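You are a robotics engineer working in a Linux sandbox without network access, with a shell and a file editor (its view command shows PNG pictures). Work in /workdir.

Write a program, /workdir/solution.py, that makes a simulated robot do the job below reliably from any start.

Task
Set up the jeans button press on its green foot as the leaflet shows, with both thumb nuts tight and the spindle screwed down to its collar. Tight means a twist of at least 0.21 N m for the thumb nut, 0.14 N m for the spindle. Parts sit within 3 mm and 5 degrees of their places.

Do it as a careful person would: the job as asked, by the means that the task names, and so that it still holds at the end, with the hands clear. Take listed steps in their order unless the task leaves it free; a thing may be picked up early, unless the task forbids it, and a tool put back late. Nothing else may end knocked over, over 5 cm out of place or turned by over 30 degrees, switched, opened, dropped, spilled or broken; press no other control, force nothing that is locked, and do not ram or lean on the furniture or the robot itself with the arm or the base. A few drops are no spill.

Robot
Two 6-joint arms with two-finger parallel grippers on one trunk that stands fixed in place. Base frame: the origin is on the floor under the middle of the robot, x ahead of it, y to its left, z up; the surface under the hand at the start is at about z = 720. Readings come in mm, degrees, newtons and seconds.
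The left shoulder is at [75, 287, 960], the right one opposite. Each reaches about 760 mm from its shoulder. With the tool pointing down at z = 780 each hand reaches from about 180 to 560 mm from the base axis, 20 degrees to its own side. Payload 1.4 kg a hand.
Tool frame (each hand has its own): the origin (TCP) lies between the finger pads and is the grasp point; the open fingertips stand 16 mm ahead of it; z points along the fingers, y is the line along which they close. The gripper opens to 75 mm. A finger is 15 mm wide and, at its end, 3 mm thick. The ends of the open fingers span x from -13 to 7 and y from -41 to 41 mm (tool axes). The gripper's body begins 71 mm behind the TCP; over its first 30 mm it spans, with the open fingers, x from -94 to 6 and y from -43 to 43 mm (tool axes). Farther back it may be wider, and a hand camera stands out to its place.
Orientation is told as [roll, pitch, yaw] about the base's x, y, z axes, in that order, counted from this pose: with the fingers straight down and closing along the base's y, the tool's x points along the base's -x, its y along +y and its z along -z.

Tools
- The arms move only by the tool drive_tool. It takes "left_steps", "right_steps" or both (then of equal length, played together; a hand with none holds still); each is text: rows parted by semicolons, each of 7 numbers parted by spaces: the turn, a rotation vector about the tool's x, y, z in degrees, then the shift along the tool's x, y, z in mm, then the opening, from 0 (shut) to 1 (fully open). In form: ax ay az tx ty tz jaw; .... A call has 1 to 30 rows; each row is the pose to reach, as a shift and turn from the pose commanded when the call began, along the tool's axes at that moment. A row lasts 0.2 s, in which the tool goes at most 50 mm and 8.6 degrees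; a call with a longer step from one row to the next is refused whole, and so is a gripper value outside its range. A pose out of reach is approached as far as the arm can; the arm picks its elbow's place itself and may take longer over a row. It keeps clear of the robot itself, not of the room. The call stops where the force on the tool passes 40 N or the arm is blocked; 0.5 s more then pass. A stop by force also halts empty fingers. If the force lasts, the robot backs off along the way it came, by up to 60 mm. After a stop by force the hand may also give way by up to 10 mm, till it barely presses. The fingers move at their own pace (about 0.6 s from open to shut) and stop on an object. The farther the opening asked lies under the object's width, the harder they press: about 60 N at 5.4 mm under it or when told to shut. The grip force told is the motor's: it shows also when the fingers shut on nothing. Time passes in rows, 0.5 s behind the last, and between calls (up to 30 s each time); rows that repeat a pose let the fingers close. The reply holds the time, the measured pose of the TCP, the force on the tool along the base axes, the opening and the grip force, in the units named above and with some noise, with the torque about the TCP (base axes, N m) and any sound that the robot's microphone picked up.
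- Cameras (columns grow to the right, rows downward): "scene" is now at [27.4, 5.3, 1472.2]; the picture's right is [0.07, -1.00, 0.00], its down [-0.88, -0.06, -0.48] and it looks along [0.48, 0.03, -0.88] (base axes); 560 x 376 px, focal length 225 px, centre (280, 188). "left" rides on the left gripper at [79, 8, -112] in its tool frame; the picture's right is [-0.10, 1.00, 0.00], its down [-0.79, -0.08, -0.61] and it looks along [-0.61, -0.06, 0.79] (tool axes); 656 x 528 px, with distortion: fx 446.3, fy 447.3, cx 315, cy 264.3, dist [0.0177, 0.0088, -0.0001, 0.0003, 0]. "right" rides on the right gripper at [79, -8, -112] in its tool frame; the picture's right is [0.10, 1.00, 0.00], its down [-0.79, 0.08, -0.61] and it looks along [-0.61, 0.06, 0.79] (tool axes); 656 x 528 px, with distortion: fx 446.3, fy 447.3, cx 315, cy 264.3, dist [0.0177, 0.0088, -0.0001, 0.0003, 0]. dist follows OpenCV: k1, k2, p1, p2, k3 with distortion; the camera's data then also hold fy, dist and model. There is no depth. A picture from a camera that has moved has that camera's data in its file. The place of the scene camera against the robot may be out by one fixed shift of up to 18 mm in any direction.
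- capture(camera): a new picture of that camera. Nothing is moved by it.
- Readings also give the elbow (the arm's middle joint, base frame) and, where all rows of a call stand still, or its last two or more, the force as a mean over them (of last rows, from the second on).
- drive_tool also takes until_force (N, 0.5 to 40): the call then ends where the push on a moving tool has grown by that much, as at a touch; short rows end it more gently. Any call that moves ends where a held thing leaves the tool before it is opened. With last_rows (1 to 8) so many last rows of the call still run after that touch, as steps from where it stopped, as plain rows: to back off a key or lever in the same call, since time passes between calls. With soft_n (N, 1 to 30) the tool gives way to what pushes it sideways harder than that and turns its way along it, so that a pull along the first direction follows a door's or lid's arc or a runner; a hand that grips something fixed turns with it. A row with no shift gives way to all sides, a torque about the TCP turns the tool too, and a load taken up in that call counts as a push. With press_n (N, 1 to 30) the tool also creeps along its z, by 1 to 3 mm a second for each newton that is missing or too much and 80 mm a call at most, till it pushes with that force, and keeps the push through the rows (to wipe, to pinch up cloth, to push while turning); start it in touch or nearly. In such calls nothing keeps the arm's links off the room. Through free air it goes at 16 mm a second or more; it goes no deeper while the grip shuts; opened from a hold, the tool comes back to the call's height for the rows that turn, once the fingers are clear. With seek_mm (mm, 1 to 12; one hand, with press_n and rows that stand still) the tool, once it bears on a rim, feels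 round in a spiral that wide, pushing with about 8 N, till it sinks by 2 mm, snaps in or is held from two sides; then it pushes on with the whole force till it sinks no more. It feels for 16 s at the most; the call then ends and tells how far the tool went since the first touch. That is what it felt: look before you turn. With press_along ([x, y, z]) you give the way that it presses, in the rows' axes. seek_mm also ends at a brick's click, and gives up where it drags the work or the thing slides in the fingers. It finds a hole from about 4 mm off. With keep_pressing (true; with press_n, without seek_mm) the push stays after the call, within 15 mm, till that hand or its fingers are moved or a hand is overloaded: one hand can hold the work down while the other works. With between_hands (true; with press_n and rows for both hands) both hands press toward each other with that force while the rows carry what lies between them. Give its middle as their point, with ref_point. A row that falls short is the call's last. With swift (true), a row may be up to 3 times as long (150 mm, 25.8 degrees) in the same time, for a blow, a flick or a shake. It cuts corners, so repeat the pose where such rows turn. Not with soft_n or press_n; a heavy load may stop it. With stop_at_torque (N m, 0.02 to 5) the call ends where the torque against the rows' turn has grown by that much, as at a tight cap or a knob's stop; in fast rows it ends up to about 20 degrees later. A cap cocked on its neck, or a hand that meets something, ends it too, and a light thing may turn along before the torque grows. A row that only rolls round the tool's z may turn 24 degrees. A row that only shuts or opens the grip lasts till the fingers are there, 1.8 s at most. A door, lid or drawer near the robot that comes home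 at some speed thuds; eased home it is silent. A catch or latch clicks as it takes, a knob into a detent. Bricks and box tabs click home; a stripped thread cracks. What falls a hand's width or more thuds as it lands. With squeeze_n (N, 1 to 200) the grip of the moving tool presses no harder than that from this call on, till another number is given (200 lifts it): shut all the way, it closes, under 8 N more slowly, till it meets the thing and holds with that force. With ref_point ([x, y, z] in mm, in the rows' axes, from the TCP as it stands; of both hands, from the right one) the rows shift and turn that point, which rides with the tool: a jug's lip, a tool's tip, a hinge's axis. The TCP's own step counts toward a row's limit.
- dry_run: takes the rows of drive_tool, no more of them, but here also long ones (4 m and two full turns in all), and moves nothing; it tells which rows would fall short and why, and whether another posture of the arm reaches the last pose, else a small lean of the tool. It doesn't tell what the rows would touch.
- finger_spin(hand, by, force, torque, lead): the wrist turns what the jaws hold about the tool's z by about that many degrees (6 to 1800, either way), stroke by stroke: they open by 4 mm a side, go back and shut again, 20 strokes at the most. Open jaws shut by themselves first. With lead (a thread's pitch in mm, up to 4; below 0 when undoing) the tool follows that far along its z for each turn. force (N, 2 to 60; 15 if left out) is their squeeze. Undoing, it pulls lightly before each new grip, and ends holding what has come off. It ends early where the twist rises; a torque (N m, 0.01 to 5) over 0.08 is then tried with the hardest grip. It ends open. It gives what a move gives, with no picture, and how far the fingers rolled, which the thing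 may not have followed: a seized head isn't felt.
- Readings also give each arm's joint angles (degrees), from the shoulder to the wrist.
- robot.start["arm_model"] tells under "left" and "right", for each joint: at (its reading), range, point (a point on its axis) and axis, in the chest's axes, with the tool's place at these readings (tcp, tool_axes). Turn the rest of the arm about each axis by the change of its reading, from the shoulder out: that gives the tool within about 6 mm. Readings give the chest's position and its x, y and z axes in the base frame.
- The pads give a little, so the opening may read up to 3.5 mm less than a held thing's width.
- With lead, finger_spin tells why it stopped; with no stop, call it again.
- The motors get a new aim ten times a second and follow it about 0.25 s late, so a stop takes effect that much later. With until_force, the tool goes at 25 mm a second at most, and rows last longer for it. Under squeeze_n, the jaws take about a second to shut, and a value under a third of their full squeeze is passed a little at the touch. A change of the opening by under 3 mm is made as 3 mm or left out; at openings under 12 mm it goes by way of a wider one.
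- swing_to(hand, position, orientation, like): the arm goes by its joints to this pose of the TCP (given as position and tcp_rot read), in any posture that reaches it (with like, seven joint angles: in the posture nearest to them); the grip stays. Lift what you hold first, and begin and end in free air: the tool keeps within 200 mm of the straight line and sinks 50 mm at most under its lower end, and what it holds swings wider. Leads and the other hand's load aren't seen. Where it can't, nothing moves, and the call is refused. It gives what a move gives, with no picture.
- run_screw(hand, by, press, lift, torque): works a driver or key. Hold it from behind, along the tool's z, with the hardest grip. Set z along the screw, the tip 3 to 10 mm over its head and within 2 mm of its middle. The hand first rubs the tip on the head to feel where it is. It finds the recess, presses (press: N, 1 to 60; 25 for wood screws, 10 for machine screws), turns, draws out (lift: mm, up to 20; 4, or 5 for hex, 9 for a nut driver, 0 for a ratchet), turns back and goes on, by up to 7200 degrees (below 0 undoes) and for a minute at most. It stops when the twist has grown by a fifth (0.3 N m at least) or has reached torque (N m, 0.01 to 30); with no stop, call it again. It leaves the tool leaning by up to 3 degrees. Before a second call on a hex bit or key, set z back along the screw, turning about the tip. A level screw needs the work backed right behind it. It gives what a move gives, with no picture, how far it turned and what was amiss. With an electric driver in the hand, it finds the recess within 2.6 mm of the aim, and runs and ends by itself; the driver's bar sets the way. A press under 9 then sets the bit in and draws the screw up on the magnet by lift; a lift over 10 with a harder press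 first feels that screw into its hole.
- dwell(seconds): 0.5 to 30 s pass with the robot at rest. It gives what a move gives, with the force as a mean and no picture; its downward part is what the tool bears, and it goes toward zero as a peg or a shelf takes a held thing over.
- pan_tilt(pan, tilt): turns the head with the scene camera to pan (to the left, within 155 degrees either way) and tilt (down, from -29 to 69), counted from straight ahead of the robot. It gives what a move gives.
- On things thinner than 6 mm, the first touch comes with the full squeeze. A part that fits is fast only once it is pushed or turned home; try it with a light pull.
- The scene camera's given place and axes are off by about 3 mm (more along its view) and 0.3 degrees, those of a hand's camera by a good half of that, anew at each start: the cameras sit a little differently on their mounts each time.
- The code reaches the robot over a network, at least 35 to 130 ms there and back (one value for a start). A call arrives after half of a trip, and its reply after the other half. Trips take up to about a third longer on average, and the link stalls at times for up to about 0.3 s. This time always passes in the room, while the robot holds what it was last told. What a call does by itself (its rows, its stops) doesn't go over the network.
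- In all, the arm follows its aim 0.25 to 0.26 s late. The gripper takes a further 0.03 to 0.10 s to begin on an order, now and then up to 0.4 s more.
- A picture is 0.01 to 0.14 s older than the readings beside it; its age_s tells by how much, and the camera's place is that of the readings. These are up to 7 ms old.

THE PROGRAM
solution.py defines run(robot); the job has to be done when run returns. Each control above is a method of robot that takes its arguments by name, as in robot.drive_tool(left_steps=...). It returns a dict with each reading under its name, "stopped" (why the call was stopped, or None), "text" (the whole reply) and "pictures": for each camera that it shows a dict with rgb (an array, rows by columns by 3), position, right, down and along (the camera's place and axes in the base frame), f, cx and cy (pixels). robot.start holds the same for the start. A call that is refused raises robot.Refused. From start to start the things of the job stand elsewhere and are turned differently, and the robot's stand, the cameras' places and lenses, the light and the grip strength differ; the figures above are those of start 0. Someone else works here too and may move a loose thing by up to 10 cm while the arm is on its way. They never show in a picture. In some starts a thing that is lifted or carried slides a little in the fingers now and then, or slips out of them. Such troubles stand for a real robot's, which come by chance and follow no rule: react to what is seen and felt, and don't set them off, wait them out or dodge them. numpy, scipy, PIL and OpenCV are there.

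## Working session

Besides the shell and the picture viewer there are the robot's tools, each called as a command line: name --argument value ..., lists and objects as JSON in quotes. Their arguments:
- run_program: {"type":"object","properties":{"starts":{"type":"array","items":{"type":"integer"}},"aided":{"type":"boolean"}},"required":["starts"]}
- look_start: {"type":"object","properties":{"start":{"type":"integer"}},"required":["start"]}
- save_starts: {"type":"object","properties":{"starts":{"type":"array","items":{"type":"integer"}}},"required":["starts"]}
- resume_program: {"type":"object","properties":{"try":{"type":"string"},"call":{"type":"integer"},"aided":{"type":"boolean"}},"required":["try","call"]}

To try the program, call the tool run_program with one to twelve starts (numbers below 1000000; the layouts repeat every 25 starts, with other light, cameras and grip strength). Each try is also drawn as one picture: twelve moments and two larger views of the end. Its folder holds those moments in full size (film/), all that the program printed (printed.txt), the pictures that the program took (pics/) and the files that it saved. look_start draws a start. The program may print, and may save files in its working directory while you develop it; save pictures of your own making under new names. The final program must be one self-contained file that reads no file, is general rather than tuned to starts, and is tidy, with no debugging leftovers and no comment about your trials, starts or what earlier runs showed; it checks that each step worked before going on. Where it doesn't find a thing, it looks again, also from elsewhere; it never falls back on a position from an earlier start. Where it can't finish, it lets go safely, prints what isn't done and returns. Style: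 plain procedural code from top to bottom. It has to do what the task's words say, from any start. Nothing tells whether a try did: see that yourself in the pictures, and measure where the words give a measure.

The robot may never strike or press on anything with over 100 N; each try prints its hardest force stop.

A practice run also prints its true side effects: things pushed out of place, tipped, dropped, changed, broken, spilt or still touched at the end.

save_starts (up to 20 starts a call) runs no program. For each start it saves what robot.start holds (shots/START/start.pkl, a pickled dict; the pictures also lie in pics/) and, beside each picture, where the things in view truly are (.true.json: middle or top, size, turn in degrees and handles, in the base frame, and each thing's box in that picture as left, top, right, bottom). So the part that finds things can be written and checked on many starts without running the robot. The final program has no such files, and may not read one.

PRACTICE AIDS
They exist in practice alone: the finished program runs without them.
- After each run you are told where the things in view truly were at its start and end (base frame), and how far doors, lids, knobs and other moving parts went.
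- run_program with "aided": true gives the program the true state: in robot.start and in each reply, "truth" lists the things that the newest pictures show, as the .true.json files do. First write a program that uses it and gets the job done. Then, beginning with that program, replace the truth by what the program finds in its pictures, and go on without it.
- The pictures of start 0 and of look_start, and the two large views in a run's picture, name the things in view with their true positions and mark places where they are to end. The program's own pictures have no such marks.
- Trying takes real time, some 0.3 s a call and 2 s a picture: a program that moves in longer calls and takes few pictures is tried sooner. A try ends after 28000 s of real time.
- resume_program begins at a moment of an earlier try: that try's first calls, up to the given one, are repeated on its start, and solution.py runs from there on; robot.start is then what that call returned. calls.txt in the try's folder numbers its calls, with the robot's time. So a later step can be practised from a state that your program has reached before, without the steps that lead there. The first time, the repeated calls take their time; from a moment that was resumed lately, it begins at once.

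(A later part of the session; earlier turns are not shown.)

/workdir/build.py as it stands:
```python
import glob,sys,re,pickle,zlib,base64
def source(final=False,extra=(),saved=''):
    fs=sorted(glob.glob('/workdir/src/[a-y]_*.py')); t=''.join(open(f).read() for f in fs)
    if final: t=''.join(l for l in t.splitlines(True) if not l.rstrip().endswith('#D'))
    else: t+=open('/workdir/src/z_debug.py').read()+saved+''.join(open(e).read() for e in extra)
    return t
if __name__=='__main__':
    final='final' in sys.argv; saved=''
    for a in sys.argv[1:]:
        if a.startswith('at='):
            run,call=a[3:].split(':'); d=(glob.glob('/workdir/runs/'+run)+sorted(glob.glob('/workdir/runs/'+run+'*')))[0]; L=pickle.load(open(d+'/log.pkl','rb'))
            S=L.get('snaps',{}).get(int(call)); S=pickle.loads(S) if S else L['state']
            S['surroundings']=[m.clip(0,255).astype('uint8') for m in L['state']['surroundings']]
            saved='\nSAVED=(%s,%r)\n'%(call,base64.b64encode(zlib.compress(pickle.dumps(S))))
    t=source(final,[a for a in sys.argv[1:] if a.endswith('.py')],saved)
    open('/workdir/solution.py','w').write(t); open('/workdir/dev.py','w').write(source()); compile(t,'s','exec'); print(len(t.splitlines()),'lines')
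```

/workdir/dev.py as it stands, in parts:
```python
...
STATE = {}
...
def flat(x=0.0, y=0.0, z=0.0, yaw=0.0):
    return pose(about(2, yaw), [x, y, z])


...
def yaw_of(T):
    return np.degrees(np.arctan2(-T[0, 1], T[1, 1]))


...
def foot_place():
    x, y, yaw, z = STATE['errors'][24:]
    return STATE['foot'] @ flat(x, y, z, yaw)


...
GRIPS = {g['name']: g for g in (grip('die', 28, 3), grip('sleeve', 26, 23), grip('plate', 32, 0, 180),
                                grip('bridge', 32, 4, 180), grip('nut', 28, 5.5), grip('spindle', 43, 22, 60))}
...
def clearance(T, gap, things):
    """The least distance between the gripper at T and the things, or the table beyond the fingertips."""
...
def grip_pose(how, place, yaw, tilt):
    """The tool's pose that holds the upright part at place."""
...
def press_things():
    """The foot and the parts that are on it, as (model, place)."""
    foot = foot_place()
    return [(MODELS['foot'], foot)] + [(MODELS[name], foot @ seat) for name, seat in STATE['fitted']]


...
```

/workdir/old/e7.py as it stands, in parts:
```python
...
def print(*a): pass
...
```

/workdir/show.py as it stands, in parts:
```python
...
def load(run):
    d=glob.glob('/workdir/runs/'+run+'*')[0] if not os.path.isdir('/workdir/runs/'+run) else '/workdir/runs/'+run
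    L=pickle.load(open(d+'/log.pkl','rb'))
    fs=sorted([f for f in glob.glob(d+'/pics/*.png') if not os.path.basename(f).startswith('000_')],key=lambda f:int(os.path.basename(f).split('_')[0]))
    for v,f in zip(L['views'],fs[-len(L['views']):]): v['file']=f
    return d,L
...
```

```bash
cd /workdir; cut -c1-200 runs/028_start0/printed.txt | sed -n 14,260p
```

```text
[47 73] survey bridge 0.81 [244.  13.] sleeve 0.92 [536. 155.] sleeve 0.88 [389. 222.] nut 0.93 [ 286. -248.] nut 0.91 [ 365. -262.] full b 0.92 [ 419. -140.] plate  0.92 [417. 348.]
[47 73] plan {'ease': 0.26, 'name': 'die', 'hand': 'right', 'tilt': 20, 'yaw': 34.0, 'seat_yaw': 90.87}
[51 79]   locate full block 0.89 0.88 368 [ 420.4 -139.1  718.3] [-0.8  1.4 -1.7  0.1 -0.2 -0.2]
[54 82]   locate full block 0.88 0.79 197 [ 419.3 -137.7  719.1] [-1.3 -1.2  0.7  0.1  0.  -0.2]
[58 89]     down 2 [-0.3 -0.7 -0.2] 0.37
[59 90]   gripped 26.5 59.1 [ 0.7 -0.4  0.   0.4  0.1  0.3]
[62 93]   in hand die 0.65 53 [ 0.5 -0.4 -0.2  0.4  0.3  0. ] y 0.5
[65 98]   in hand die 0.61 14 [ 0.5  0.1 -0.2  0.   0.2  0. ] y 0.0
[65 98]   press 0.79 234 [ 1.1  2.1 -0.5  0.1 -0.   0.2]
[68 104]     down 2 [1.6 1.2 0.5] 0.61
[70 105]   in hand die 0.76 13 [ 0.   0.1  0.2  0.   0.1 -0. ] y -0.1
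[70 105]   press 0.78 180 [-0.9 -1.6 -0.1 -0.1 -0.  -0.2]
[70 105]    lined [-0.   2.1  0.7]
[71 107]     down 0 [-0.3 -0.  -0.8] 0.4
[73 108]   in hand die 0.89 8 [ 0.  0.  0. -0. -0.  0.] y -0.1
[73 108]   press 0.77 175 [-0.8 -0.3  0.4 -0.  -0.  -0.1]
[73 108]    lined [-0.6  0.6 -1.2]
[75 110]   blocked at 11.7 behind 5.1 [-0.2  0.7] [-3.4, -2.4, 1.7]
[76 112]     down 0 [ 0.   0.5 -0.1] 0.4
[78 113]   in hand die 0.94 16 [ 0.1 -0.  -0.   0.   0.  -0. ] y -0.2
[78 113]   press 0.83 197 [-0.3  0.1 -0.3  0.1 -0.   0. ]
[78 113]    lined [0.2 0.6 0.3]
[81 116]   blocked at 12.11 behind 6.27 [1.3 1.2] [-0.3, 0.3, 4.0]
[84 121]     down 2 [2.  2.9 3.4] 0.82
[86 122]   in hand die 0.58 19 [-0.1 -0.4 -0.3  0.   0.1  0. ] y 0.2
[86 122]   press 0.82 209 [ 1.3  1.4 -0.1 -0.   0.   0.3]
[86 122]    lined [2.9 1.2 3.1]
[88 126]     down 1 [-0.5  0.1  2.1] 0.41
[90 127]   in hand die 0.8 12 [-0.2 -0.2 -0.1  0.  -0.  -0. ] y 0.5
[90 127]   press 0.78 193 [-0.   0.2  0.   0.  -0.  -0. ]
[90 127]    lined [-0.8  0.1  1.9]
[93 130]   blocked at 10.81 behind 4.58 [ 0.6 -0.6] [-2.0, -0.9, 2.6]
[96 136]     down 2 [ 1.4 -0.4  0.9] 0.41
[98 137]   in hand die 0.8 8 [ 0.1  0.1 -0.   0.   0.   0. ] y 0.3
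[98 137]   press 0.77 183 [-0.2 -0.2  0.   0.  -0.  -0. ]
[98 137]    lined [0.7 0.1 0.8]
[101 140]   blocked at 11.79 behind 5.84 [0.  1.8] [0.9, 0.0, 4.2]
[104 146]     down 2 [ 0.7 -0.2  2.1] 0.42
[106 147]   in hand die 0.93 13 [ 0.   0.5  0.6  0.   0.  -0. ] y 0.0
[106 147]   press 0.74 183 [-0.4 -1.4  0.3 -0.   0.  -0.3]
[106 147]    lined [-0.4  0.5  2.4]
[109 150]   blocked at 11.99 behind 5.63 [1.4 0.4] [-2.9, -1.6, 2.1]
[112 155]     down 2 [0.7 0.8 3.2] 0.38
[114 156]   in hand die 0.89 16 [0.1 0.  0.  0.  0.1 0. ] y -0.1
[114 156]   press 0.76 191 [-0.   1.2 -0.2  0.  -0.   0.2]
[114 156]    lined [2.  0.8 3.4]
[115 158]     down 0 [-0.6 -0.1  1.6] 0.36
[117 159]   in hand die 0.9 9 [-0.1 -0.1  0.   0.  -0.  -0. ] y 0.0
[117 159]   press 0.73 178 [ 0.3  0.4 -0.2  0.  -0.   0.1]
[117 159]    lined [-0.4 -0.4  1.8]
[120 162]   blocked at 12.65 behind 6.45 [1.5 2.4] [-1.6, -1.3, 4.4]
[123 168]     down 2 [2.4 0.5 1.2] 0.55
[125 169]   in hand die 0.71 10 [ 0.1 -0.  -0.1 -0.   0.  -0. ] y 0.0
[125 169]   press 0.85 196 [-0.4 -1.   0.2 -0.  -0.  -0.1]
[125 169]    lined [1.5 1.2 0.8]
[128 174]     down 2 [ 1.4  0.4 -0.2] 0.18
[130 175]   in hand die 0.91 10 [0.1 0.1 0.1 0.  0.  0. ] y -0.1
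[130 175]   press 0.8 185 [-0.1  0.1  0.1  0.   0.   0. ]
[130 175]    lined [ 1.5  0.4 -0.2]
[133 180]     down 2 [ 1.1  0.6 -0.2] 0.68
[135 182]   in hand die 0.43 6 [ -0.7  -0.4 -14.8   0.   -0.1   0. ] y 0.8
[135 182]   press 0.76 182 [ 0.6  1.   0.  -0.   0.   0.1]
[135 182]    lined [  0.6   0.6 -15. ]
[135 182]   sunk 1.98 [-0.6 -0.1] [0.9, 0.1, 1.1]
[138 185]   blocked at -4.12 behind 4.88 [-1.1 -0.1] [-1.1, -1.3, 3.2]
[140 186]   in hand die 0.45 5 [ 0.  0. -0. -0.  0.  0.] y 0.7
[140 186]   press 0.77 178 [ 0.3  0.2 -0.2  0.   0.   0. ]
[145 190]   press 0.74 226 [ 0.2 -0.7  1.4 -0.1 -0.   0. ]
[145 190]   seen die 0.28 32 [ 0.  -0.2  0.3  0.6 -0.3 -0. ] TRUE [([417.0, 50.0, 742.0], -30.0, 0)]
[147 195] survey bridge 0.80 [243.  13.] sleeve 0.92 [531. 154.] sleeve 0.88 [389. 222.] nut 0.93 [ 286. -248.] nut 0.92 [ 365. -261.] full b 0.89 [ 419. -137.] plate  0.92 [417. 348.]
[147 195] plan {'ease': 0.87, 'name': 'sleeve', 'hand': 'left', 'tilt': 30, 'yaw': 340.0, 'seat_yaw': 320.87}
[151 202]   locate sleeve 0.9 0.91 135 [527.8 156.1 718.9] [-3.2  1.7 -1.1 -0.  -0.1 -0. ]
[154 206]   locate sleeve 0.93 0.78 116 [526.8 155.6 718. ] [-1.1 -0.6 -1.  -0.1 -0.2  0. ]
[156 209]     down 0 [0.8 0.1 1.6] 0.42
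[157 212]   gripped 25.2 12.2 [-0.2 -0.1  0.5 -0.3 -0.1  0. ]
[160 214]   in hand sleeve 0.81 90 [ 1.   0.2 -0.6 -0.2 -0.7 -0. ] y 0.4
[163 218]   in hand sleeve 0.81 90 [ 0.2 -0.1 -0.1  0.  -0.   0. ] y 0.4
[163 218]   press 0.73 83 [ 0.9 -0.1 -0.4 -0.   0.   0. ]
[166 223]     down 2 [-0.  -0.8 -0.6] 0.47
[168 224]   in hand sleeve 0.82 91 [ 0.  -0.  -0.   0.1 -0.   0. ] y 0.4
[168 224]   press 0.84 103 [-0.9  0.8 -0.  -0.   0.  -0. ]
[168 224]    lined [ 0.7  0.2 -0.7]
[171 228]   sunk 88.16 [-1.1  0.7] [0.0, 0.1, 1.0]
[172 229]     down 0 [-0.   0.3  0.3] 0.33
[174 230]   in hand sleeve 0.82 91 [ 0.  -0.  -0.  -0.1  0.  -0. ] y 0.4
[174 230]   press 0.87 104 [ 1.3 -0.9 -0.1  0.1  0.1  0.1]
[174 230]    lined [-1.  -1.   0.2]
[177 236]     down 2 [-0.3  1.1  1.5] 0.17
[179 237]   in hand sleeve 0.81 90 [ 0.  -0.   0.  -0.  -0.1 -0. ] y 0.4
[179 237]   press 0.87 105 [ 0.1 -0.1 -0.1  0.   0.   0. ]
[179 237]    lined [-0.5  1.   1.6]
[182 242]     down 2 [0.2 0.4 1. ] 0.38
[184 243]   in hand sleeve 0.81 90 [ 0.1 -0.  -0.  -0.1 -0.1 -0. ] y 0.4
[184 243]   press 0.85 103 [-0.3 -0.1  0.1  0.   0.   0. ]
[184 243]    lined [-0.   0.7  0.7]
[188 248]   sunk 58.41 [ 0.7 -0.1] [0.1, -0.5, 1.0]
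[202 262]   blocked at -2.03 behind 6.97 [ 0.6 -0.3] [-1.5, 1.3, 6.6]
[204 263]   in hand sleeve 0.59 66 [-0.4  0.  -0.1  0.7  2.1  0. ] y 0.3
[204 263]   press 0.76 151 [-0.4  0.4 -1.2  0.  -0.1  0. ]
[209 267]   press 0.84 180 [-0.6 -0.5  1.9 -0.   0.  -0. ]
[209 267]   seen sleeve 0.61 91 [-0.3 -0.4 -0.5  1.  -0.7 -0. ] TRUE [([417.0, -2.0, 760.0], 8.0, 0)]
[211 271] survey bridge 0.80 [243.  13.] sleeve 0.88 [385. 221.] nut 0.92 [ 286. -249.] nut 0.92 [ 365. -261.] full b 0.89 [ 419. -137.] plate  0.91 [418. 347.]
[211 271] plan {'ease': 0.87, 'name': 'sleeve', 'hand': 'left', 'tilt': 30, 'yaw': 350.0, 'seat_yaw': 330.87}
[215 277]   locate sleeve 0.89 0.93 139 [381.3 220.8 719.2] [-3.8 -0.4 -0.8  0.1 -0.1  0. ]
[218 282]   locate sleeve 0.92 0.8 119 [380.7 220.6 718.6] [-0.7 -0.2 -0.6  0.  -0.2  0. ]
[221 286]     down 1 [-0.2  0.6 -0.2] 0.17
[222 289]   gripped 25.2 16.0 [ 1.   1.2  0.1  0.2 -0.3  0.3]
[225 291]   in hand sleeve 0.82 89 [ 0.6  1.5 -0.7 -0.5 -0.4 -0. ] y 0.4
[228 295]   in hand sleeve 0.78 84 [ 0.1 -0.  -0.   0.  -0.1  0. ] y 0.4
[228 295]   press 0.79 228 [-0.3  1.  -0.8  0.   0.  -0. ]
[231 300]     down 2 [ 0.4  1.5 -0.4] 0.09
[233 301]   in hand sleeve 0.77 83 [ 0.  0. -0.  0. -0.  0.] y 0.4
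[233 301]   press 0.84 258 [ 1.2 -1.5 -0.8  0.   0.   0.2]
[233 301]    lined [-1.2  0.   0.4]
[234 303]     down 0 [ 0.4 -0.2 -0.2] 0.36
[236 304]   in hand sleeve 0.77 83 [-0.  0.  0. -0.  0. -0.] y 0.4
[236 304]   press 0.84 254 [ 0.5 -0.1  0.1 -0.   0.1  0. ]
[236 304]    lined [ 0.2 -0.6 -0.3]
[239 307]   sunk 85.6 [ 0.5 -0.9] [0.5, -0.6, 1.8]
[240 309]     down 0 [-0.2 -0.6 -1.4] 0.32
[242 310]   in hand sleeve 0.78 84 [ 0. -0. -0. -0. -0. -0.] y 0.4
[242 310]   press 0.88 278 [-0.2  0.2  0.2  0.  -0.1  0. ]
[242 310]    lined [-0.1 -0.4 -1.5]
[245 313]   sunk 60.5 [-0.2  0.4] [0.8, 0.0, 1.0]
[259 328]   blocked at -1.77 behind 7.23 [ 0.2 -0.1] [-3.6, 1.4, 10.6]
[261 329]   in hand sleeve 0.44 47 [-0.2 -0.   0.2 -0.1 -0.1  0. ] y 0.4
[261 329]   press 0.79 305 [-0.1  0.5 -1.2  0.1 -0.   0.1]
[266 333]   press 0.84 332 [ 0.2 -0.7  2.2 -0.  -0.   0. ]
[266 333]   seen sleeve 0.61 91 [-0.4 -0.3 -0.4  1.  -0.5 -0. ] TRUE [([417.0, 102.0, 760.0], -82.0, 0)]
[268 337] survey bridge 0.81 [243.  13.] nut 0.92 [ 286. -249.] nut 0.91 [ 365. -262.] full b 0.89 [ 419. -137.] plate  0.92 [417. 348.]
[268 337] plan {'ease': 0.75, 'name': 'plate', 'hand': 'left', 'tilt': 10, 'yaw': 282.0, 'seat_yaw': 270.87}
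[272 344]   locate plate on rest 0.61 0.64 254 [413.4 348.1 719.4] [ 1.   3.8 -0.6  0.2 -0.  -0.9]
[276 354]   locate plate on rest 0.82 0.61 181 [412.1 349.5 720.5] [ 1.6  1.1  1.1 -0.  -0.1  0.4]
[278 358]     down 0 [-0.6 -0.9  1. ] 0.24
[279 359]   gripped 31.6 60.2 [ 0.7 -0.5 -1.   0.2 -0.1 -0.2]
[282 362]   in hand plate 0.79 114 [-1.7 -0.1 -2.8 -0.1 -0.9 -0. ] y 0.5
[286 371]   in hand plate 0.81 115 [-0.7  0.2  0.4  0.2  0.  -0.1] y 0.7
[286 371]   press 0.81 90 [-1.3  0.8 -0.2  0.1  0.  -0. ]
[289 377]     down 2 [ 0.6  0.2 -0.4] 0.13
[291 378]   in hand plate 0.84 115 [-0.  -0.   0.3 -0.   0.3  0. ] y 0.7
[291 378]   press 1.0 41 [ 0.9 -1.6 -0.5  0.  -0.   0.1]
[291 378]    lined [-0.9 -0.6  0.3]
[292 380]     down 0 [ 0.4 -0.1 -0. ] 0.15
[294 381]   in hand plate 0.84 114 [-0.1 -0.   0.2 -0.   0.1  0. ] y 0.7
[294 381]   press 1.0 41 [ 0.1  0.1 -0.1  0.  -0.  -0. ]
[294 381]    lined [ 0.4 -0.1  0.1]
[298 385]   sunk 53.58 [ 1.3 -0.4] [-0.4, -2.0, -2.1]
[301 390]     down 2 [-0.5  0.2 -2.9] 0.14
[303 391]   in hand plate 0.87 100 [-0.4  0.1 -0.3  0.2 -0.6  0. ] y 0.8
[303 391]   press 0.89 117 [ 0.5  0.4  0.5  0.1  0.1 -0. ]
[303 391]    lined [ 0.  -0.2 -3.8]
[305 393]   blocked at 32.9 behind 6.15 [ 0.6 -0.7] [0.8, -1.6, 0.4]
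[308 399]     down 2 [-0.3  1.3 -0. ] 0.22
[310 400]   in hand plate 0.79 93 [-0.1  0.   0.1  0.  -0.   0. ] y 0.8
[310 400]   press 0.84 85 [ 0.4 -0.6  0.2 -0.   0.   0.1]
[310 400]    lined [-0.8  1.1 -0.2]
[311 402]     down 0 [0.2 0.2 0.8] 0.26
[313 403]   in hand plate 0.84 102 [ 0.2  0.  -0.1  0.1  0.  -0. ] y 0.8
[313 403]   press 0.87 108 [ 0.   0.3 -0.3  0.   0.   0. ]
[313 403]    lined [0.5 0.  0.8]
[316 406]   blocked at 32.62 behind 5.66 [ 0.8 -0.4] [0.3, -0.9, 1.4]
[318 410]     down 1 [0.2 0.4 1.1] 0.22
[320 411]   in hand plate 0.82 99 [-0.   0.   0.   0.1 -0.   0. ] y 0.8
[320 411]   press 0.89 113 [-0.2 -0.  -0.2 -0.  -0.  -0. ]
[320 411]    lined [0.2 0.7 1.3]
[323 414]   blocked at 32.82 behind 5.75 [3.1 0. ] [1.3, -0.9, 1.4]
[326 419]     down 2 [-0.7 -0.  -0. ] 0.42
[328 420]   in hand plate 0.84 100 [ 0.2  0.  -0.   0.  -0.2  0. ] y 0.8
[328 420]   press 0.81 83 [-0.4  0.8  0.3  0.  -0.  -0.1]
[328 420]    lined [ 0.1  0.3 -0.4]
[331 424]   sunk 24.38 [0.6 0.2] [1.0, -0.8, -2.1]
[338 431]   blocked at -1.16 behind 7.84 [0.8 0. ] [4.1, -2.6, 1.4]
[340 432]   in hand plate 0.81 85 [-0.2 -0.   0.  -0.  -0.1  0. ] y 0.8
[340 432]   press 0.66 133 [-0.4 -0.1 -0.8  0.  -0.  -0. ]
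[345 436]   press 0.76 159 [-0.4 -0.1  1.2 -0.   0.   0. ]
[345 436]   seen plate 0.75 120 [-0.7  0.7 -0.6  0.8  0.3 -0.2] TRUE [([416.0, 50.0, 779.0], 90.0, 0)]
[347 440] survey bridge 0.81 [243.  13.] nut 0.93 [ 286. -248.] nut 0.91 [ 365. -262.] full b 0.89 [ 419. -140.] plate  0.73 [423. 348.]
[347 440] plan {'ease': 0.55, 'name': 'bridge', 'hand': 'left', 'tilt': 10, 'yaw': 288.0, 'seat_yaw': 270.87}
[351 447]   locate bridge 0.84 0.81 254 [246.1  10.3 721.4] [-3.6 -1.6  1.4  0.  -0.   0.8]
[354 450]   locate bridge 0.84 0.81 196 [245.4  10.8 721.1] [ 0.7  0.5 -0.2  0.1  0.1  0.2]
[356 453]     down 0 [-0.9  0.  -1. ] 0.51
[357 454]   gripped 32.0 59.8 [ 0.4 -0.3  0.8 -0.3  0.1  0.7]
[360 457]   in hand bridge 0.68 153 [-0.  -0.3 -0.8 -0.2 -0.1 -0.1] y 0.5
[363 461]   in hand bridge 0.72 160 [-0.  -0.  -0.1 -0.1  0.1 -0. ] y 0.5
[363 461]   press 0.84 76 [ 0.3 -0.6 -0.5  0.1  0.1  0.1]
[366 467]     down 2 [-0.1 -0.8 -1.6] 0.27
[368 468]   in hand bridge 0.68 148 [ 0.  -0.   0.1 -0.1  0.1  0. ] y 0.6
[368 468]   press 1.0 41 [-0.  -0.3  0.1  0.   0.   0. ]
[368 468]    lined [-0.4 -0.6 -1.7]
[370 470]   blocked at 29.39 behind 7.96 [-0.4 -0.3] [4.0, -5.0, 3.6]
[373 476]     down 2 [0.6 1.3 0.1] 0.26
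[375 477]   in hand bridge 0.78 171 [ 0.1  0.  -0.1  0.  -0.1 -0. ] y 0.5
[375 477]   press 1.0 43 [-0.3  0.3  0.2 -0.   0.   0.1]
[375 477]    lined [ 0.7  1.7 -0.3]
[378 482]     down 2 [ 0.5 -1.7  1.5] 0.53
[380 483]   in hand bridge 0.67 147 [-0.1 -0.   0.  -0.1 -0.2 -0. ] y 0.5
[380 483]   press 1.0 40 [-0.5  1.   0.2 -0.   0.  -0.1]
[380 483]    lined [ 1.7 -1.1  1.5]
[383 489]     down 2 [-1.3  0.7 -0.9] 0.59
[385 490]   in hand bridge 0.68 150 [ 0.1 -0.   0.   0.   0.1 -0. ] y 0.6
[385 490]   press 1.0 42 [-0.2 -0.5  0.3  0.   0.  -0. ]
[385 490]    lined [-1.9  1.1 -1.2]
[387 492]   blocked at 29.24 behind 7.65 [-1.  1.] [3.8, -3.9, 2.5]
[390 497]     down 2 [ 0.3 -0.8  3.3] 0.48
[392 498]   in hand bridge 0.67 149 [ 0.  -0.  -0.  -0.1 -0.1 -0. ] y 0.6
[392 498]   press 1.0 41 [ 0.4  0.2 -0.4  0.  -0.  -0. ]
[392 498]    lined [ 0.5 -1.1  3.6]
[395 504]     down 2 [0.1 0.4 1.1] 0.39
[397 505]   in hand bridge 0.7 153 [ 0.  -0.  -0.  -0.   0.1 -0. ] y 0.6
[397 505]   press 1.0 41 [ 0.4 -0.3 -0.2  0.  -0.   0.1]
[397 505]    lined [-0.3  0.2  1.2]
[401 509]   sunk 16.84 [ 1.  -0.1] [4.5, -3.5, -3.8]
[407 515]   blocked at -1.09 behind 7.91 [1.3 1. ] [0.6, -0.1, 2.7]
[409 516]   in hand bridge 0.65 134 [-0.2  0.  -0.1  0.  -0.  -0. ] y 0.5
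[409 516]   press 0.95 70 [ 0.1 -0.3 -0.6  0.   0.   0. ]
[414 521]   press 0.99 75 [-0.2 -0.6  1.5  0.   0.   0. ]
[414 521]   seen bridge 0.61 158 [ 1.1  0.1  0.8 -0.1  0.1 -0.3] TRUE [([417.0, 50.0, 825.0], 90.0, 0)]
[416 526] survey nut 0.93 [ 286. -249.] nut 0.92 [ 365. -261.] full b 0.89 [ 419. -138.] plate  0.73 [423. 348.]
[416 526] plan {'ease': 0.99, 'name': 'nut', 'hand': 'right', 'tilt': 15, 'yaw': 0.0, 'seat_yaw': 141.14}
[420 532]   locate nut 0.89 0.9 107 [ 363.7 -262.2  719.7] [-0.9 -1.2 -0.3 -0.   0.  -0. ]
[423 536]   locate nut 0.92 0.9 105 [ 362.7 -263.   719.7] [-1.  -0.9 -0.  -0.   0.   0. ]
[426 541]     down 1 [-0.7  0.4 -1.3] 0.38
[427 543]   gripped 26.9 27.4 [ 1.1  0.7  1.  -0.2  0.   0.5]
Traceback (most recent call last):
  File "solution.py", line 1509, in g
    try: f(Spy(robot))
         ~^^^^^^^^^^^^
  File "solution.py", line 1467, in run
    fit_part(name, seat)
    ~~~~~~~~^^^^^^^^^^^^
  File "solution.py", line 1455, in fit_part
    plan = take(name, seat, 0)
  File "solution.py", line 1220, in take
    pick_up(plan, place, attempt)
    ~~~~~~~^^^^^^^^^^^^^^^^^^^^^^
  File "solution.py", line 1204, in pick_up
    in_hand(look(hand), plan, 2)
    ~~~~~~~^^^^^^^^^^^^^^^^^^^^^
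  File "solution.py", line 1153, in in_hand
    raise Trouble('it is not in the fingers')
<run_path>.Trouble: it is not in the fingers
```

```bash
cd /workdir; python3 build.py >/dev/null; python3 show.py 028 62 65 70 86 135 145
```

```text
(no output)
```

View /workdir/v/a.png

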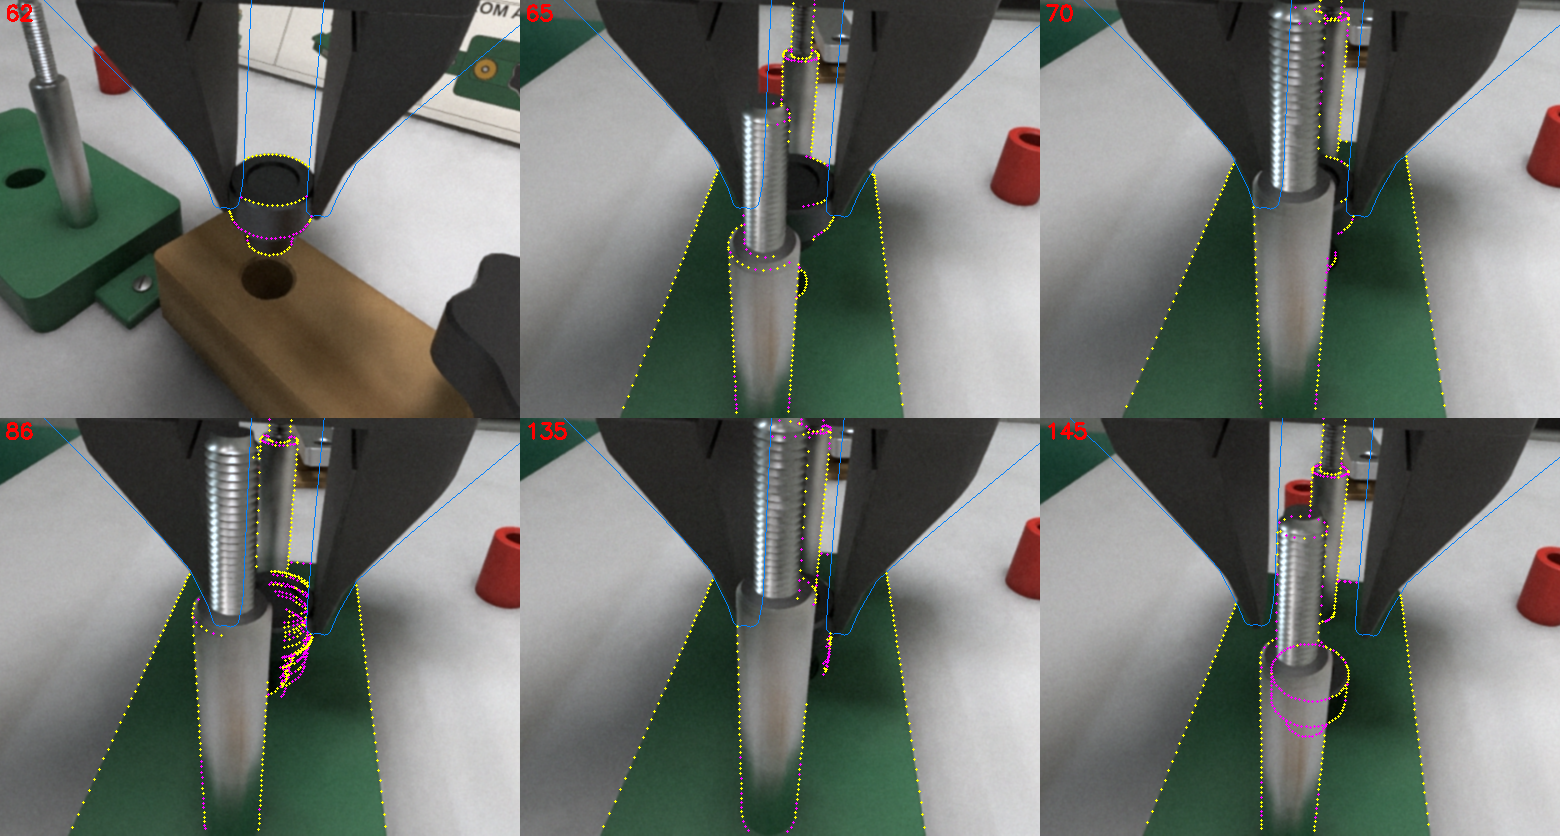

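```bash
cd /workdir; cat t_plan.py | head -60; cat t_plan2.py; cat > t_die.py <<'E'
from show import *
d,L=load('028'); STATE.update(L['state']); STATE['clouds']={}; STATE['fitted']=[]
np.set_printoptions(precision=0,linewidth=250,suppress=True)
foot=foot_place()
for rise in (3,9):
  print('rise',rise,' tilt',list(range(0,56,5)))
  for rel in list(range(0,100,10))+[5,15]:
    print(rel,np.array([clearance(grip_pose(GRIPS['die'],foot@flat(z=22+rise),yaw_of(foot)+rel,t),28+5,press_things()) for t in range(0,56,5)]))
E
python3 t_die.py
```

```text
from dev import *
import sys,glob,json
def layout(s):
    th=[t for f in glob.glob(f'shots/{s}/pics/*.true.json') for t in json.load(open(f))['things']]
    if s<12: th+=pickle.load(open(f'runs/006_start{s}/log.pkl','rb'))[1][2]['truth']
    th=list({(t['name'],tuple(np.round(np.array(t['centre'])/8))):t for t in th}.values())
    g=lambda n:[flat(*t['centre'][:2],TABLE,t['yaw']) for t in th if t['name']==n]
    return th,g
FEET={}
def foot_of(s):
    if s in (5,23): return flat(474,-55,TABLE,45)
    if s in (14,24): return flat(474,-126,TABLE,45)
    r=pickle.load(open(f'shots/{s}/start.pkl','rb')); V=prepare(r['pictures']['scene'])
    c=[(search(V,MODELS['foot'],flat(x,y,TABLE,90),6,(0,),1)[0],x,y) for x in (417,466,515) for y in (50,100,150)]
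    _,x,y=max(c); return flat(x,y,TABLE,90)
STEPS=[('die',flat(z=FOOT_TOP),18),('sleeve',flat(-POST_X,0,FOOT_TOP),103),('sleeve',flat(POST_X,0,FOOT_TOP),103),('plate',flat(z=58),67),('bridge',flat(z=92),33),('nut',flat(-POST_X,0,110),15),('nut',flat(POST_X,0,110),15),('spindle',flat(z=118),50)]
def setup(s):
    STATE.update(errors=np.zeros(28),clouds={},fitted=[],foot=foot_of(s),surroundings=[np.full(MAP_SIZE,500.)]*2)
    th,g=layout(s)
    B=(g('die block')+[flat(-900,0,0)])[0]; sp=g('spindle')
    if sp and apply(inv(B),sp[0][:3,3])[0]<0: B=B@flat(yaw=180)
    STATE['loose']=[(1,'bridge',T) for T in g('bridge')]+[(1,'sleeve',T) for T in g('spring sleeve')]+[(1,'nut',T) for T in g('thumb nut')]+[(1,'full block',B)]+[(1,'plate on rest',T) for T in g('plate rest')]
if __name__=='__main__':
  for s in range(25):
    setup(s); out='%2d %s '%(s,STATE['foot'][:2,3].round())
    for name,seat,rise in STEPS:
        seen_as,inside=holder(name)
        c=[x for x in STATE['loose'] if x[1]==seen_as or 'block' in x[1] and 'block' in seen_as]
        ps=[(plan_grip(name,x[2]@inside,foot_place()@seat,rise),x) for x in c]
        ps=sorted(ps,key=lambda p:-(p[0] or {'ease':0})['ease'])
        if not ps: out+=' %s:??'%name[:3]; continue
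        p,x=ps[0]
        out+=' %s:%s'%(name[:3],'%s%d/%.2f'%(p['hand'][0],p['tilt'],p['ease']) if p else 'NONE%s'%(x[2]@inside)[:2,3].round())
        if name!='die': STATE['loose']=[y for y in STATE['loose'] if y is not x]
        STATE['fitted'].append((name,seat))
    print(out,flush=True)
from t_plan import *
import time
for s in map(int,sys.argv[1:]) if len(sys.argv)>1 else range(25):
    STATE.update(errors=np.zeros(28),clouds={},fitted=[],foot=foot_of(s),surroundings=[np.full(MAP_SIZE,500.)]*2,taken=set())
    th,g=layout(s); d,sp=g('cup die')[0],g('spindle')[0]; way=(sp[:3,3]-d[:3,3])/85
    B=flat(*(d[:3,3]+45*way),np.degrees(np.arctan2(way[1],way[0])))
    STATE['loose']=[(1,'bridge',T) for T in g('bridge')]+[(1,'sleeve',T) for T in g('spring sleeve')]+[(1,'nut',T) for T in g('thumb nut')]+[(1,'full block',B)]+[(1,'plate on rest',T) for T in g('punch plate')]
    out='%2d'%s
    for name,seat,_ in STEPS:
        seen_as,_,inside=holder(name); c=[x for x in STATE['loose'] if x[1]==seen_as]
        if not c: continue
        ways=ways_to_seat(name,seat)
        ps=[(plan_grip(GRIPS[name],x[2]@inside,ways),x) for x in c]
        if not any(p for p,_ in ps): ps=[(plan_relay(name,x[2]@inside,ways),x) for x in c]
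        p,x=max(ps,key=lambda p:(p[0] or {'ease':0})['ease'])
        out+=' %s:%s'%(name[:3],'%s%d/%.2f'%(p['hand'][0],p['tilt'],p['ease']) if p else 'NONE')
        if p and 'spot' in p: out+='[%d,%d,%d>%s]'%(p['how']['width'],p['how']['shift'],p['how']['roll'],p['spot'][:2,3].round())
        if p and best_viewpoint(p['hand'],apply(x[2],[0,0,15]),p['yaw'],5,890) is None: out+='NOVIEW'
        if name!='die': STATE['loose']=[y for y in STATE['loose'] if y is not x]
        STATE['fitted'].append((name,seat))
    print(out,flush=True)
rise 3  tilt [0, 5, 10, 15, 20, 25, 30, 35, 40, 45, 50, 55]
0 [-2. -2. -2. -1.  5.  3. -4. -2. -1. -3. -5. -5.]
10 [-2. -2. -2. -1.  4.  3. -2. -2.  0. -3. -5. -5.]
20 [-6. -6. -3. -3. -2.  1.  1. -2. -5. -6. -6. -6.]
30 [-6. -6. -4. -2. -2. -1. -1. -4. -6. -6. -6. -5.]
40 [-7. -6. -5. -2. -1. -1. -4. -5. -6. -5. -5. -5.]
50 [-4. -3. -2. -3. -3. -4. -7. -7. -7. -6. -6. -6.]
60 [-3. -3. -2. -3. -3. -3. -3. -2. -3. -2. -3. -3.]
70 [1. 1. 1. 0. 1. 0. 0. 1. 0. 0. 0. 2.]
80 [3. 3. 3. 3. 3. 3. 3. 3. 3. 3. 5. 6.]
90 [4. 4. 4. 4. 4. 4. 4. 4. 4. 5. 6. 6.]
5 [-4. -4. -4. -1.  5.  4. -1. -1.  1. -2. -4. -4.]
15 [-4. -4. -1. -1. -1.  2. -2. -3. -3. -5. -5. -5.]
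rise 9  tilt [0, 5, 10, 15, 20, 25, 30, 35, 40, 45, 50, 55]
0 [-2. -2. -1.  4.  9.  5.  1. -2. -1. -3. -5. -5.]
10 [-2. -2. -1.  3.  4.  5.  1. -2.  1. -3. -5. -5.]
20 [-6. -3. -3. -3. -1.  5.  1. -0. -3. -6. -6. -6.]
30 [-6. -3. -4. -2. -2.  3. -1. -2. -5. -6. -6. -5.]
40 [-7. -4. -4. -2. -1. -1. -2. -4. -6. -5. -5. -5.]
50 [-2. -2. -2. -3. -3. -3. -5. -4. -5. -5. -5. -5.]
60 [-3. -3. -2. -2. -2. -3. -3. -2. -3. -2. -3. -2.]
70 [1. 1. 1. 0. 1. 1. 0. 1. 0. 0. 2. 3.]
80 [3. 3. 3. 3. 3. 3. 3. 3. 3. 5. 6. 7.]
90 [ 4.  4.  4.  4.  4.  4.  4.  4.  5.  7.  8. 11.]
5 [-4. -4. -1.  3.  8.  5.  1. -1.  1. -2. -4. -4.]
15 [-4. -1. -1. -1.  1.  5.  1. -3. -2. -4. -5. -5.]
```

```bash
cd /workdir; head -40 x1.py x3.py x4.py | cut -c1-220; ls old; for r in 011 012 013 015 016; do echo == $r; head -12 runs/${r}_start0/printed.txt | cut -c1-200; done
```

```text
==> x1.py <==
def run(robot):
    start_state(robot); h='left'; rng=np.random.default_rng(0)
    T0=pose(aim(-20,25),[420,80,930]); park('right'); travel(h,T0)
    q0=joints(h,T0); out=[]
    def st(tag,qs):
        drive(h,[chain(h,q)[0] for q in qs]); out.append((tag,np.array(qs[-1]),joints(h,read_pose(h)),STATE['reply'][h+'_wrist_force']))
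    st('init',[q0]*3)
    for j in (1,2,3):
        q=q0.copy()
        for d in [.15]*12+[-.15]*22+[.15]*10:
            q=q+np.eye(6)[j]*d; st('j%d'%j,[q])
    for tag,amps in (('d1',[1.5,-1.3,1.1,-.9,.7,-.5,0]),('d2',[1.4,1.4,-1.25,-1.25,1.1,1.1,-.95,-.95,.8,.8,-.65,-.65,0]),('d3',[3,-2.7,2.4,-2.1,1.8,-1.5,1.2,-.9,.6,0])):
        for k in range(14):
            q=q0+rng.normal(0,0.4,6); st(tag,[q+a*FRICTION for a in amps])
    pickle.dump(out,open('out.pkl','wb'))
run=debug_run(run)

==> x3.py <==
def run(robot):
    restore(robot)
    seat=flat(-POST_X,0,STUD_TOP)
    plan=take('nut',foot_place()@seat,4); hand=plan['hand']
    STATE['plan']=plan
    goal=bring('nut',plan,seat,4)
    STATE['goal']=goal
    lower(hand,flat(z=-8)@goal,12)
    v=look(hand); say(truth('nut'), extra(STATE['reply']))
    look(hand)
run=debug_run(run)

==> x4.py <==
def run(robot):
    restore(robot)
    hand='left'; STATE['load'][hand]=0.45; STATE['gap'][hand]=0
    STATE['adrift'].add(hand); resync(hand)
    G=flat(z=30)@read_pose(hand)
    def approach(G,step,n):
        q=joints(hand,flat(z=step*n+12)@G)+[1,0,0,0,2.5,2.5]
        drive(hand,[chain(hand,q)[0]]*3)
        drive(hand,[flat(z=step*k)@G for k in range(n,-1,-1)])
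        return read_pose(hand)[:3,3]-G[:3,3], joints(hand,G)-joints(hand,read_pose(hand))
    np.set_printoptions(precision=2)
    for step,n in ((3,5),(8,2),(1.5,10)):
        print('step',step)
        for k in range(4): print(*approach(G,step,n))
        for d in ((1,0,0),(2,0,0),(0,1,0),(0,2,0),(0,0,2),(0,0,4),(0,0,6)): print(d,*approach(flat(*d)@G,step,n))
run=debug_run(run)
e1.py
e2.py
e3.py
e4.py
e5.py
e6.py
e7.py
h_task_018.py
t1.py
t10.py
t2.py
t3.py
t4.py
t5.py
t6.py
t7.py
t8.py
t9.py
== 011
[9 15]   foot left 0.86 477 [-10.1   7.6   5.6  -2.1   1.3  -4.6]
[12 19]   foot left 0.79 505 [ 5.9 -4.1  2.3 -1.6 -0.4  0.5]
[15 23]   foot left 0.77 482 [-2.6  2.1 -0.3  0.2 -0.1 -0.2]
[18 27]   foot left 0.72 469 [-0.   0.8  0.9  0.2 -0.1 -0.1]
[21 32]   foot left 0.87 580 [-0.5 -0.3  1.   0.   0.2  0.2]
[24 36]   foot left 0.84 539 [ 1.1  0.5 -0.7  0.4  0.3  0.3]
[28 46]   foot right 0.84 559 [  7.6 -19.    4.1  -1.3  -0.5  -0.8]
[31 49]   foot right 0.9 595 [-1.8 -0.7  1.6 -0.1  0.1 -0.3]
[34 53]   foot right 0.9 538 [ 1.5 -1.5  0.5 -0.  -0.2 -0.2]
[37 57]   foot right 0.84 544 [-0.3 -0.8  1.1  0.2  0.  -0. ]
[40 62]   foot right 0.75 463 [-0.5  0.2 -1.5  0.3  0.2 -0.1]
[43 66]   foot right 0.72 445 [ 0.6 -0.9 -0.5 -0.1  0.3  0.2]
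== 012
== 013
[9 15]   foot left 0.84 541 [-10.7   7.    6.2  -2.1   1.3  -4.6]
[12 20]   foot left 0.78 502 [ 5.8 -3.5  2.  -1.6 -0.4  0.4]
[15 24]   foot left 0.76 484 [-2.6  2.3 -0.7  0.2  0.  -0.2]
[18 28]   foot left 0.74 487 [ 0.1  1.5  0.7  0.2 -0.1 -0. ]
[21 33]   foot left 0.88 587 [-0.7 -0.6  1.2 -0.1  0.3  0.1]
[24 38]   foot left 0.83 541 [ 1.3  0.7 -1.   0.3  0.2  0.3]
[28 48]   foot right 0.83 552 [  7.7 -19.2   4.3  -1.2  -0.4  -0.9]
[31 51]   foot right 0.91 601 [-2.  -0.6  1.3 -0.2  0.  -0.2]
[34 56]   foot right 0.92 549 [ 1.1 -1.5  0.  -0.1 -0.2 -0.1]
[37 60]   foot right 0.83 535 [-0.2 -0.6  1.1  0.1 -0.  -0. ]
[40 65]   foot right 0.76 469 [-0.8 -0.2 -1.2  0.1  0.2 -0.1]
[43 69]   foot right 0.72 443 [ 0.5 -0.9 -0.3 -0.1  0.3  0.3]
== 015
[242 393] survey [('nut', 0.89, array([ 289., -252.])), ('nut', 0.88, array([ 364., -265.])), ('full block', 0.88, array([ 418., -137.])), ('plate on rest', 0.73, array([423., 349.]))]
[242 393] plan nut {'ease': 0.99, 'hand': 'right', 'tilt': 15, 'yaw': 0.0, 'seat_yaw': 151.13}
[245 398]   locate nut 0.9 0.69 85 [ 366.6 -262.5  717.6] [ 2.2  2.1 -2.4 -0.   0.  -0. ]
[248 403]   locate nut 0.9 0.62 75 [ 365.6 -262.2  716.9] [-1.1  0.3 -0.7  0.   0.  -0. ]
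[254 408]     settled 4 [-5.2 -1.2  1.2] 1.44
[255 410]   gripped 26.9 27.6 [ 2.5 -0.9 -1.7  0.   0.7 -0.3]
[258 413]   in hand nut 0.45 34 [ 0.6 -0.4  0.2 -0.1 -0.  -0. ] y 0.6
[263 422]   in hand nut 0.47 36 [ 0. -0.  0. -0. -0. -0.] y 0.6
[263 422]   press 0.83 159 [ 1.9  1.2 -0.3  0.1 -0.   0.2]
[264 423]     settled 1 [-0.   0.1 -0.8] 0.26
[266 424]   in hand nut 0.49 37 [-0.   0.   0.  -0.  -0.1 -0. ] y 0.6
[266 424]   press 0.81 152 [ 2.1  0.8  0.5  0.  -0.1  0.3]
== 016
step 3
[-1.8  3.2 -8.1] [-0.11 -1.05 -0.08 -0.34 -0.24 -0.43]
[-1.8  4.  -9.5] [-0.21 -1.06 -0.37 -0.15 -0.16 -0.21]
[-2.6  3.8 -7.9] [-0.12 -1.03 -0.07 -0.6  -0.21 -0.39]
[-1.6  2.8 -6.9] [-0.12 -1.05  0.2  -0.55 -0.17 -0.53]
(1, 0, 0) [-1.1  3.4 -7.1] [-0.18 -0.9  -0.11 -0.24 -0.28 -0.5 ]
(2, 0, 0) [-2.3  3.9 -8.8] [-0.09 -0.84 -0.59  0.01 -0.42 -0.65]
(0, 1, 0) [-1.   4.5 -9.1] [-0.32 -1.28  0.08 -0.52 -0.19 -0.19]
(0, 2, 0) [ -2.6   3.4 -12.8] [-0.07 -1.41 -0.57  0.12 -0.23 -0.22]
(0, 0, 2) [-1.2  4.  -8.3] [-0.21 -1.11 -0.03 -0.38 -0.34 -0.52]
(0, 0, 4) [-1.8  4.1 -9.9] [-0.27 -1.21 -0.21 -0.32 -0.05 -0.24]
(0, 0, 6) [ -2.3   4.5 -12.6] [-0.17 -1.3  -0.69  0.1  -0.33 -0.4 ]
```

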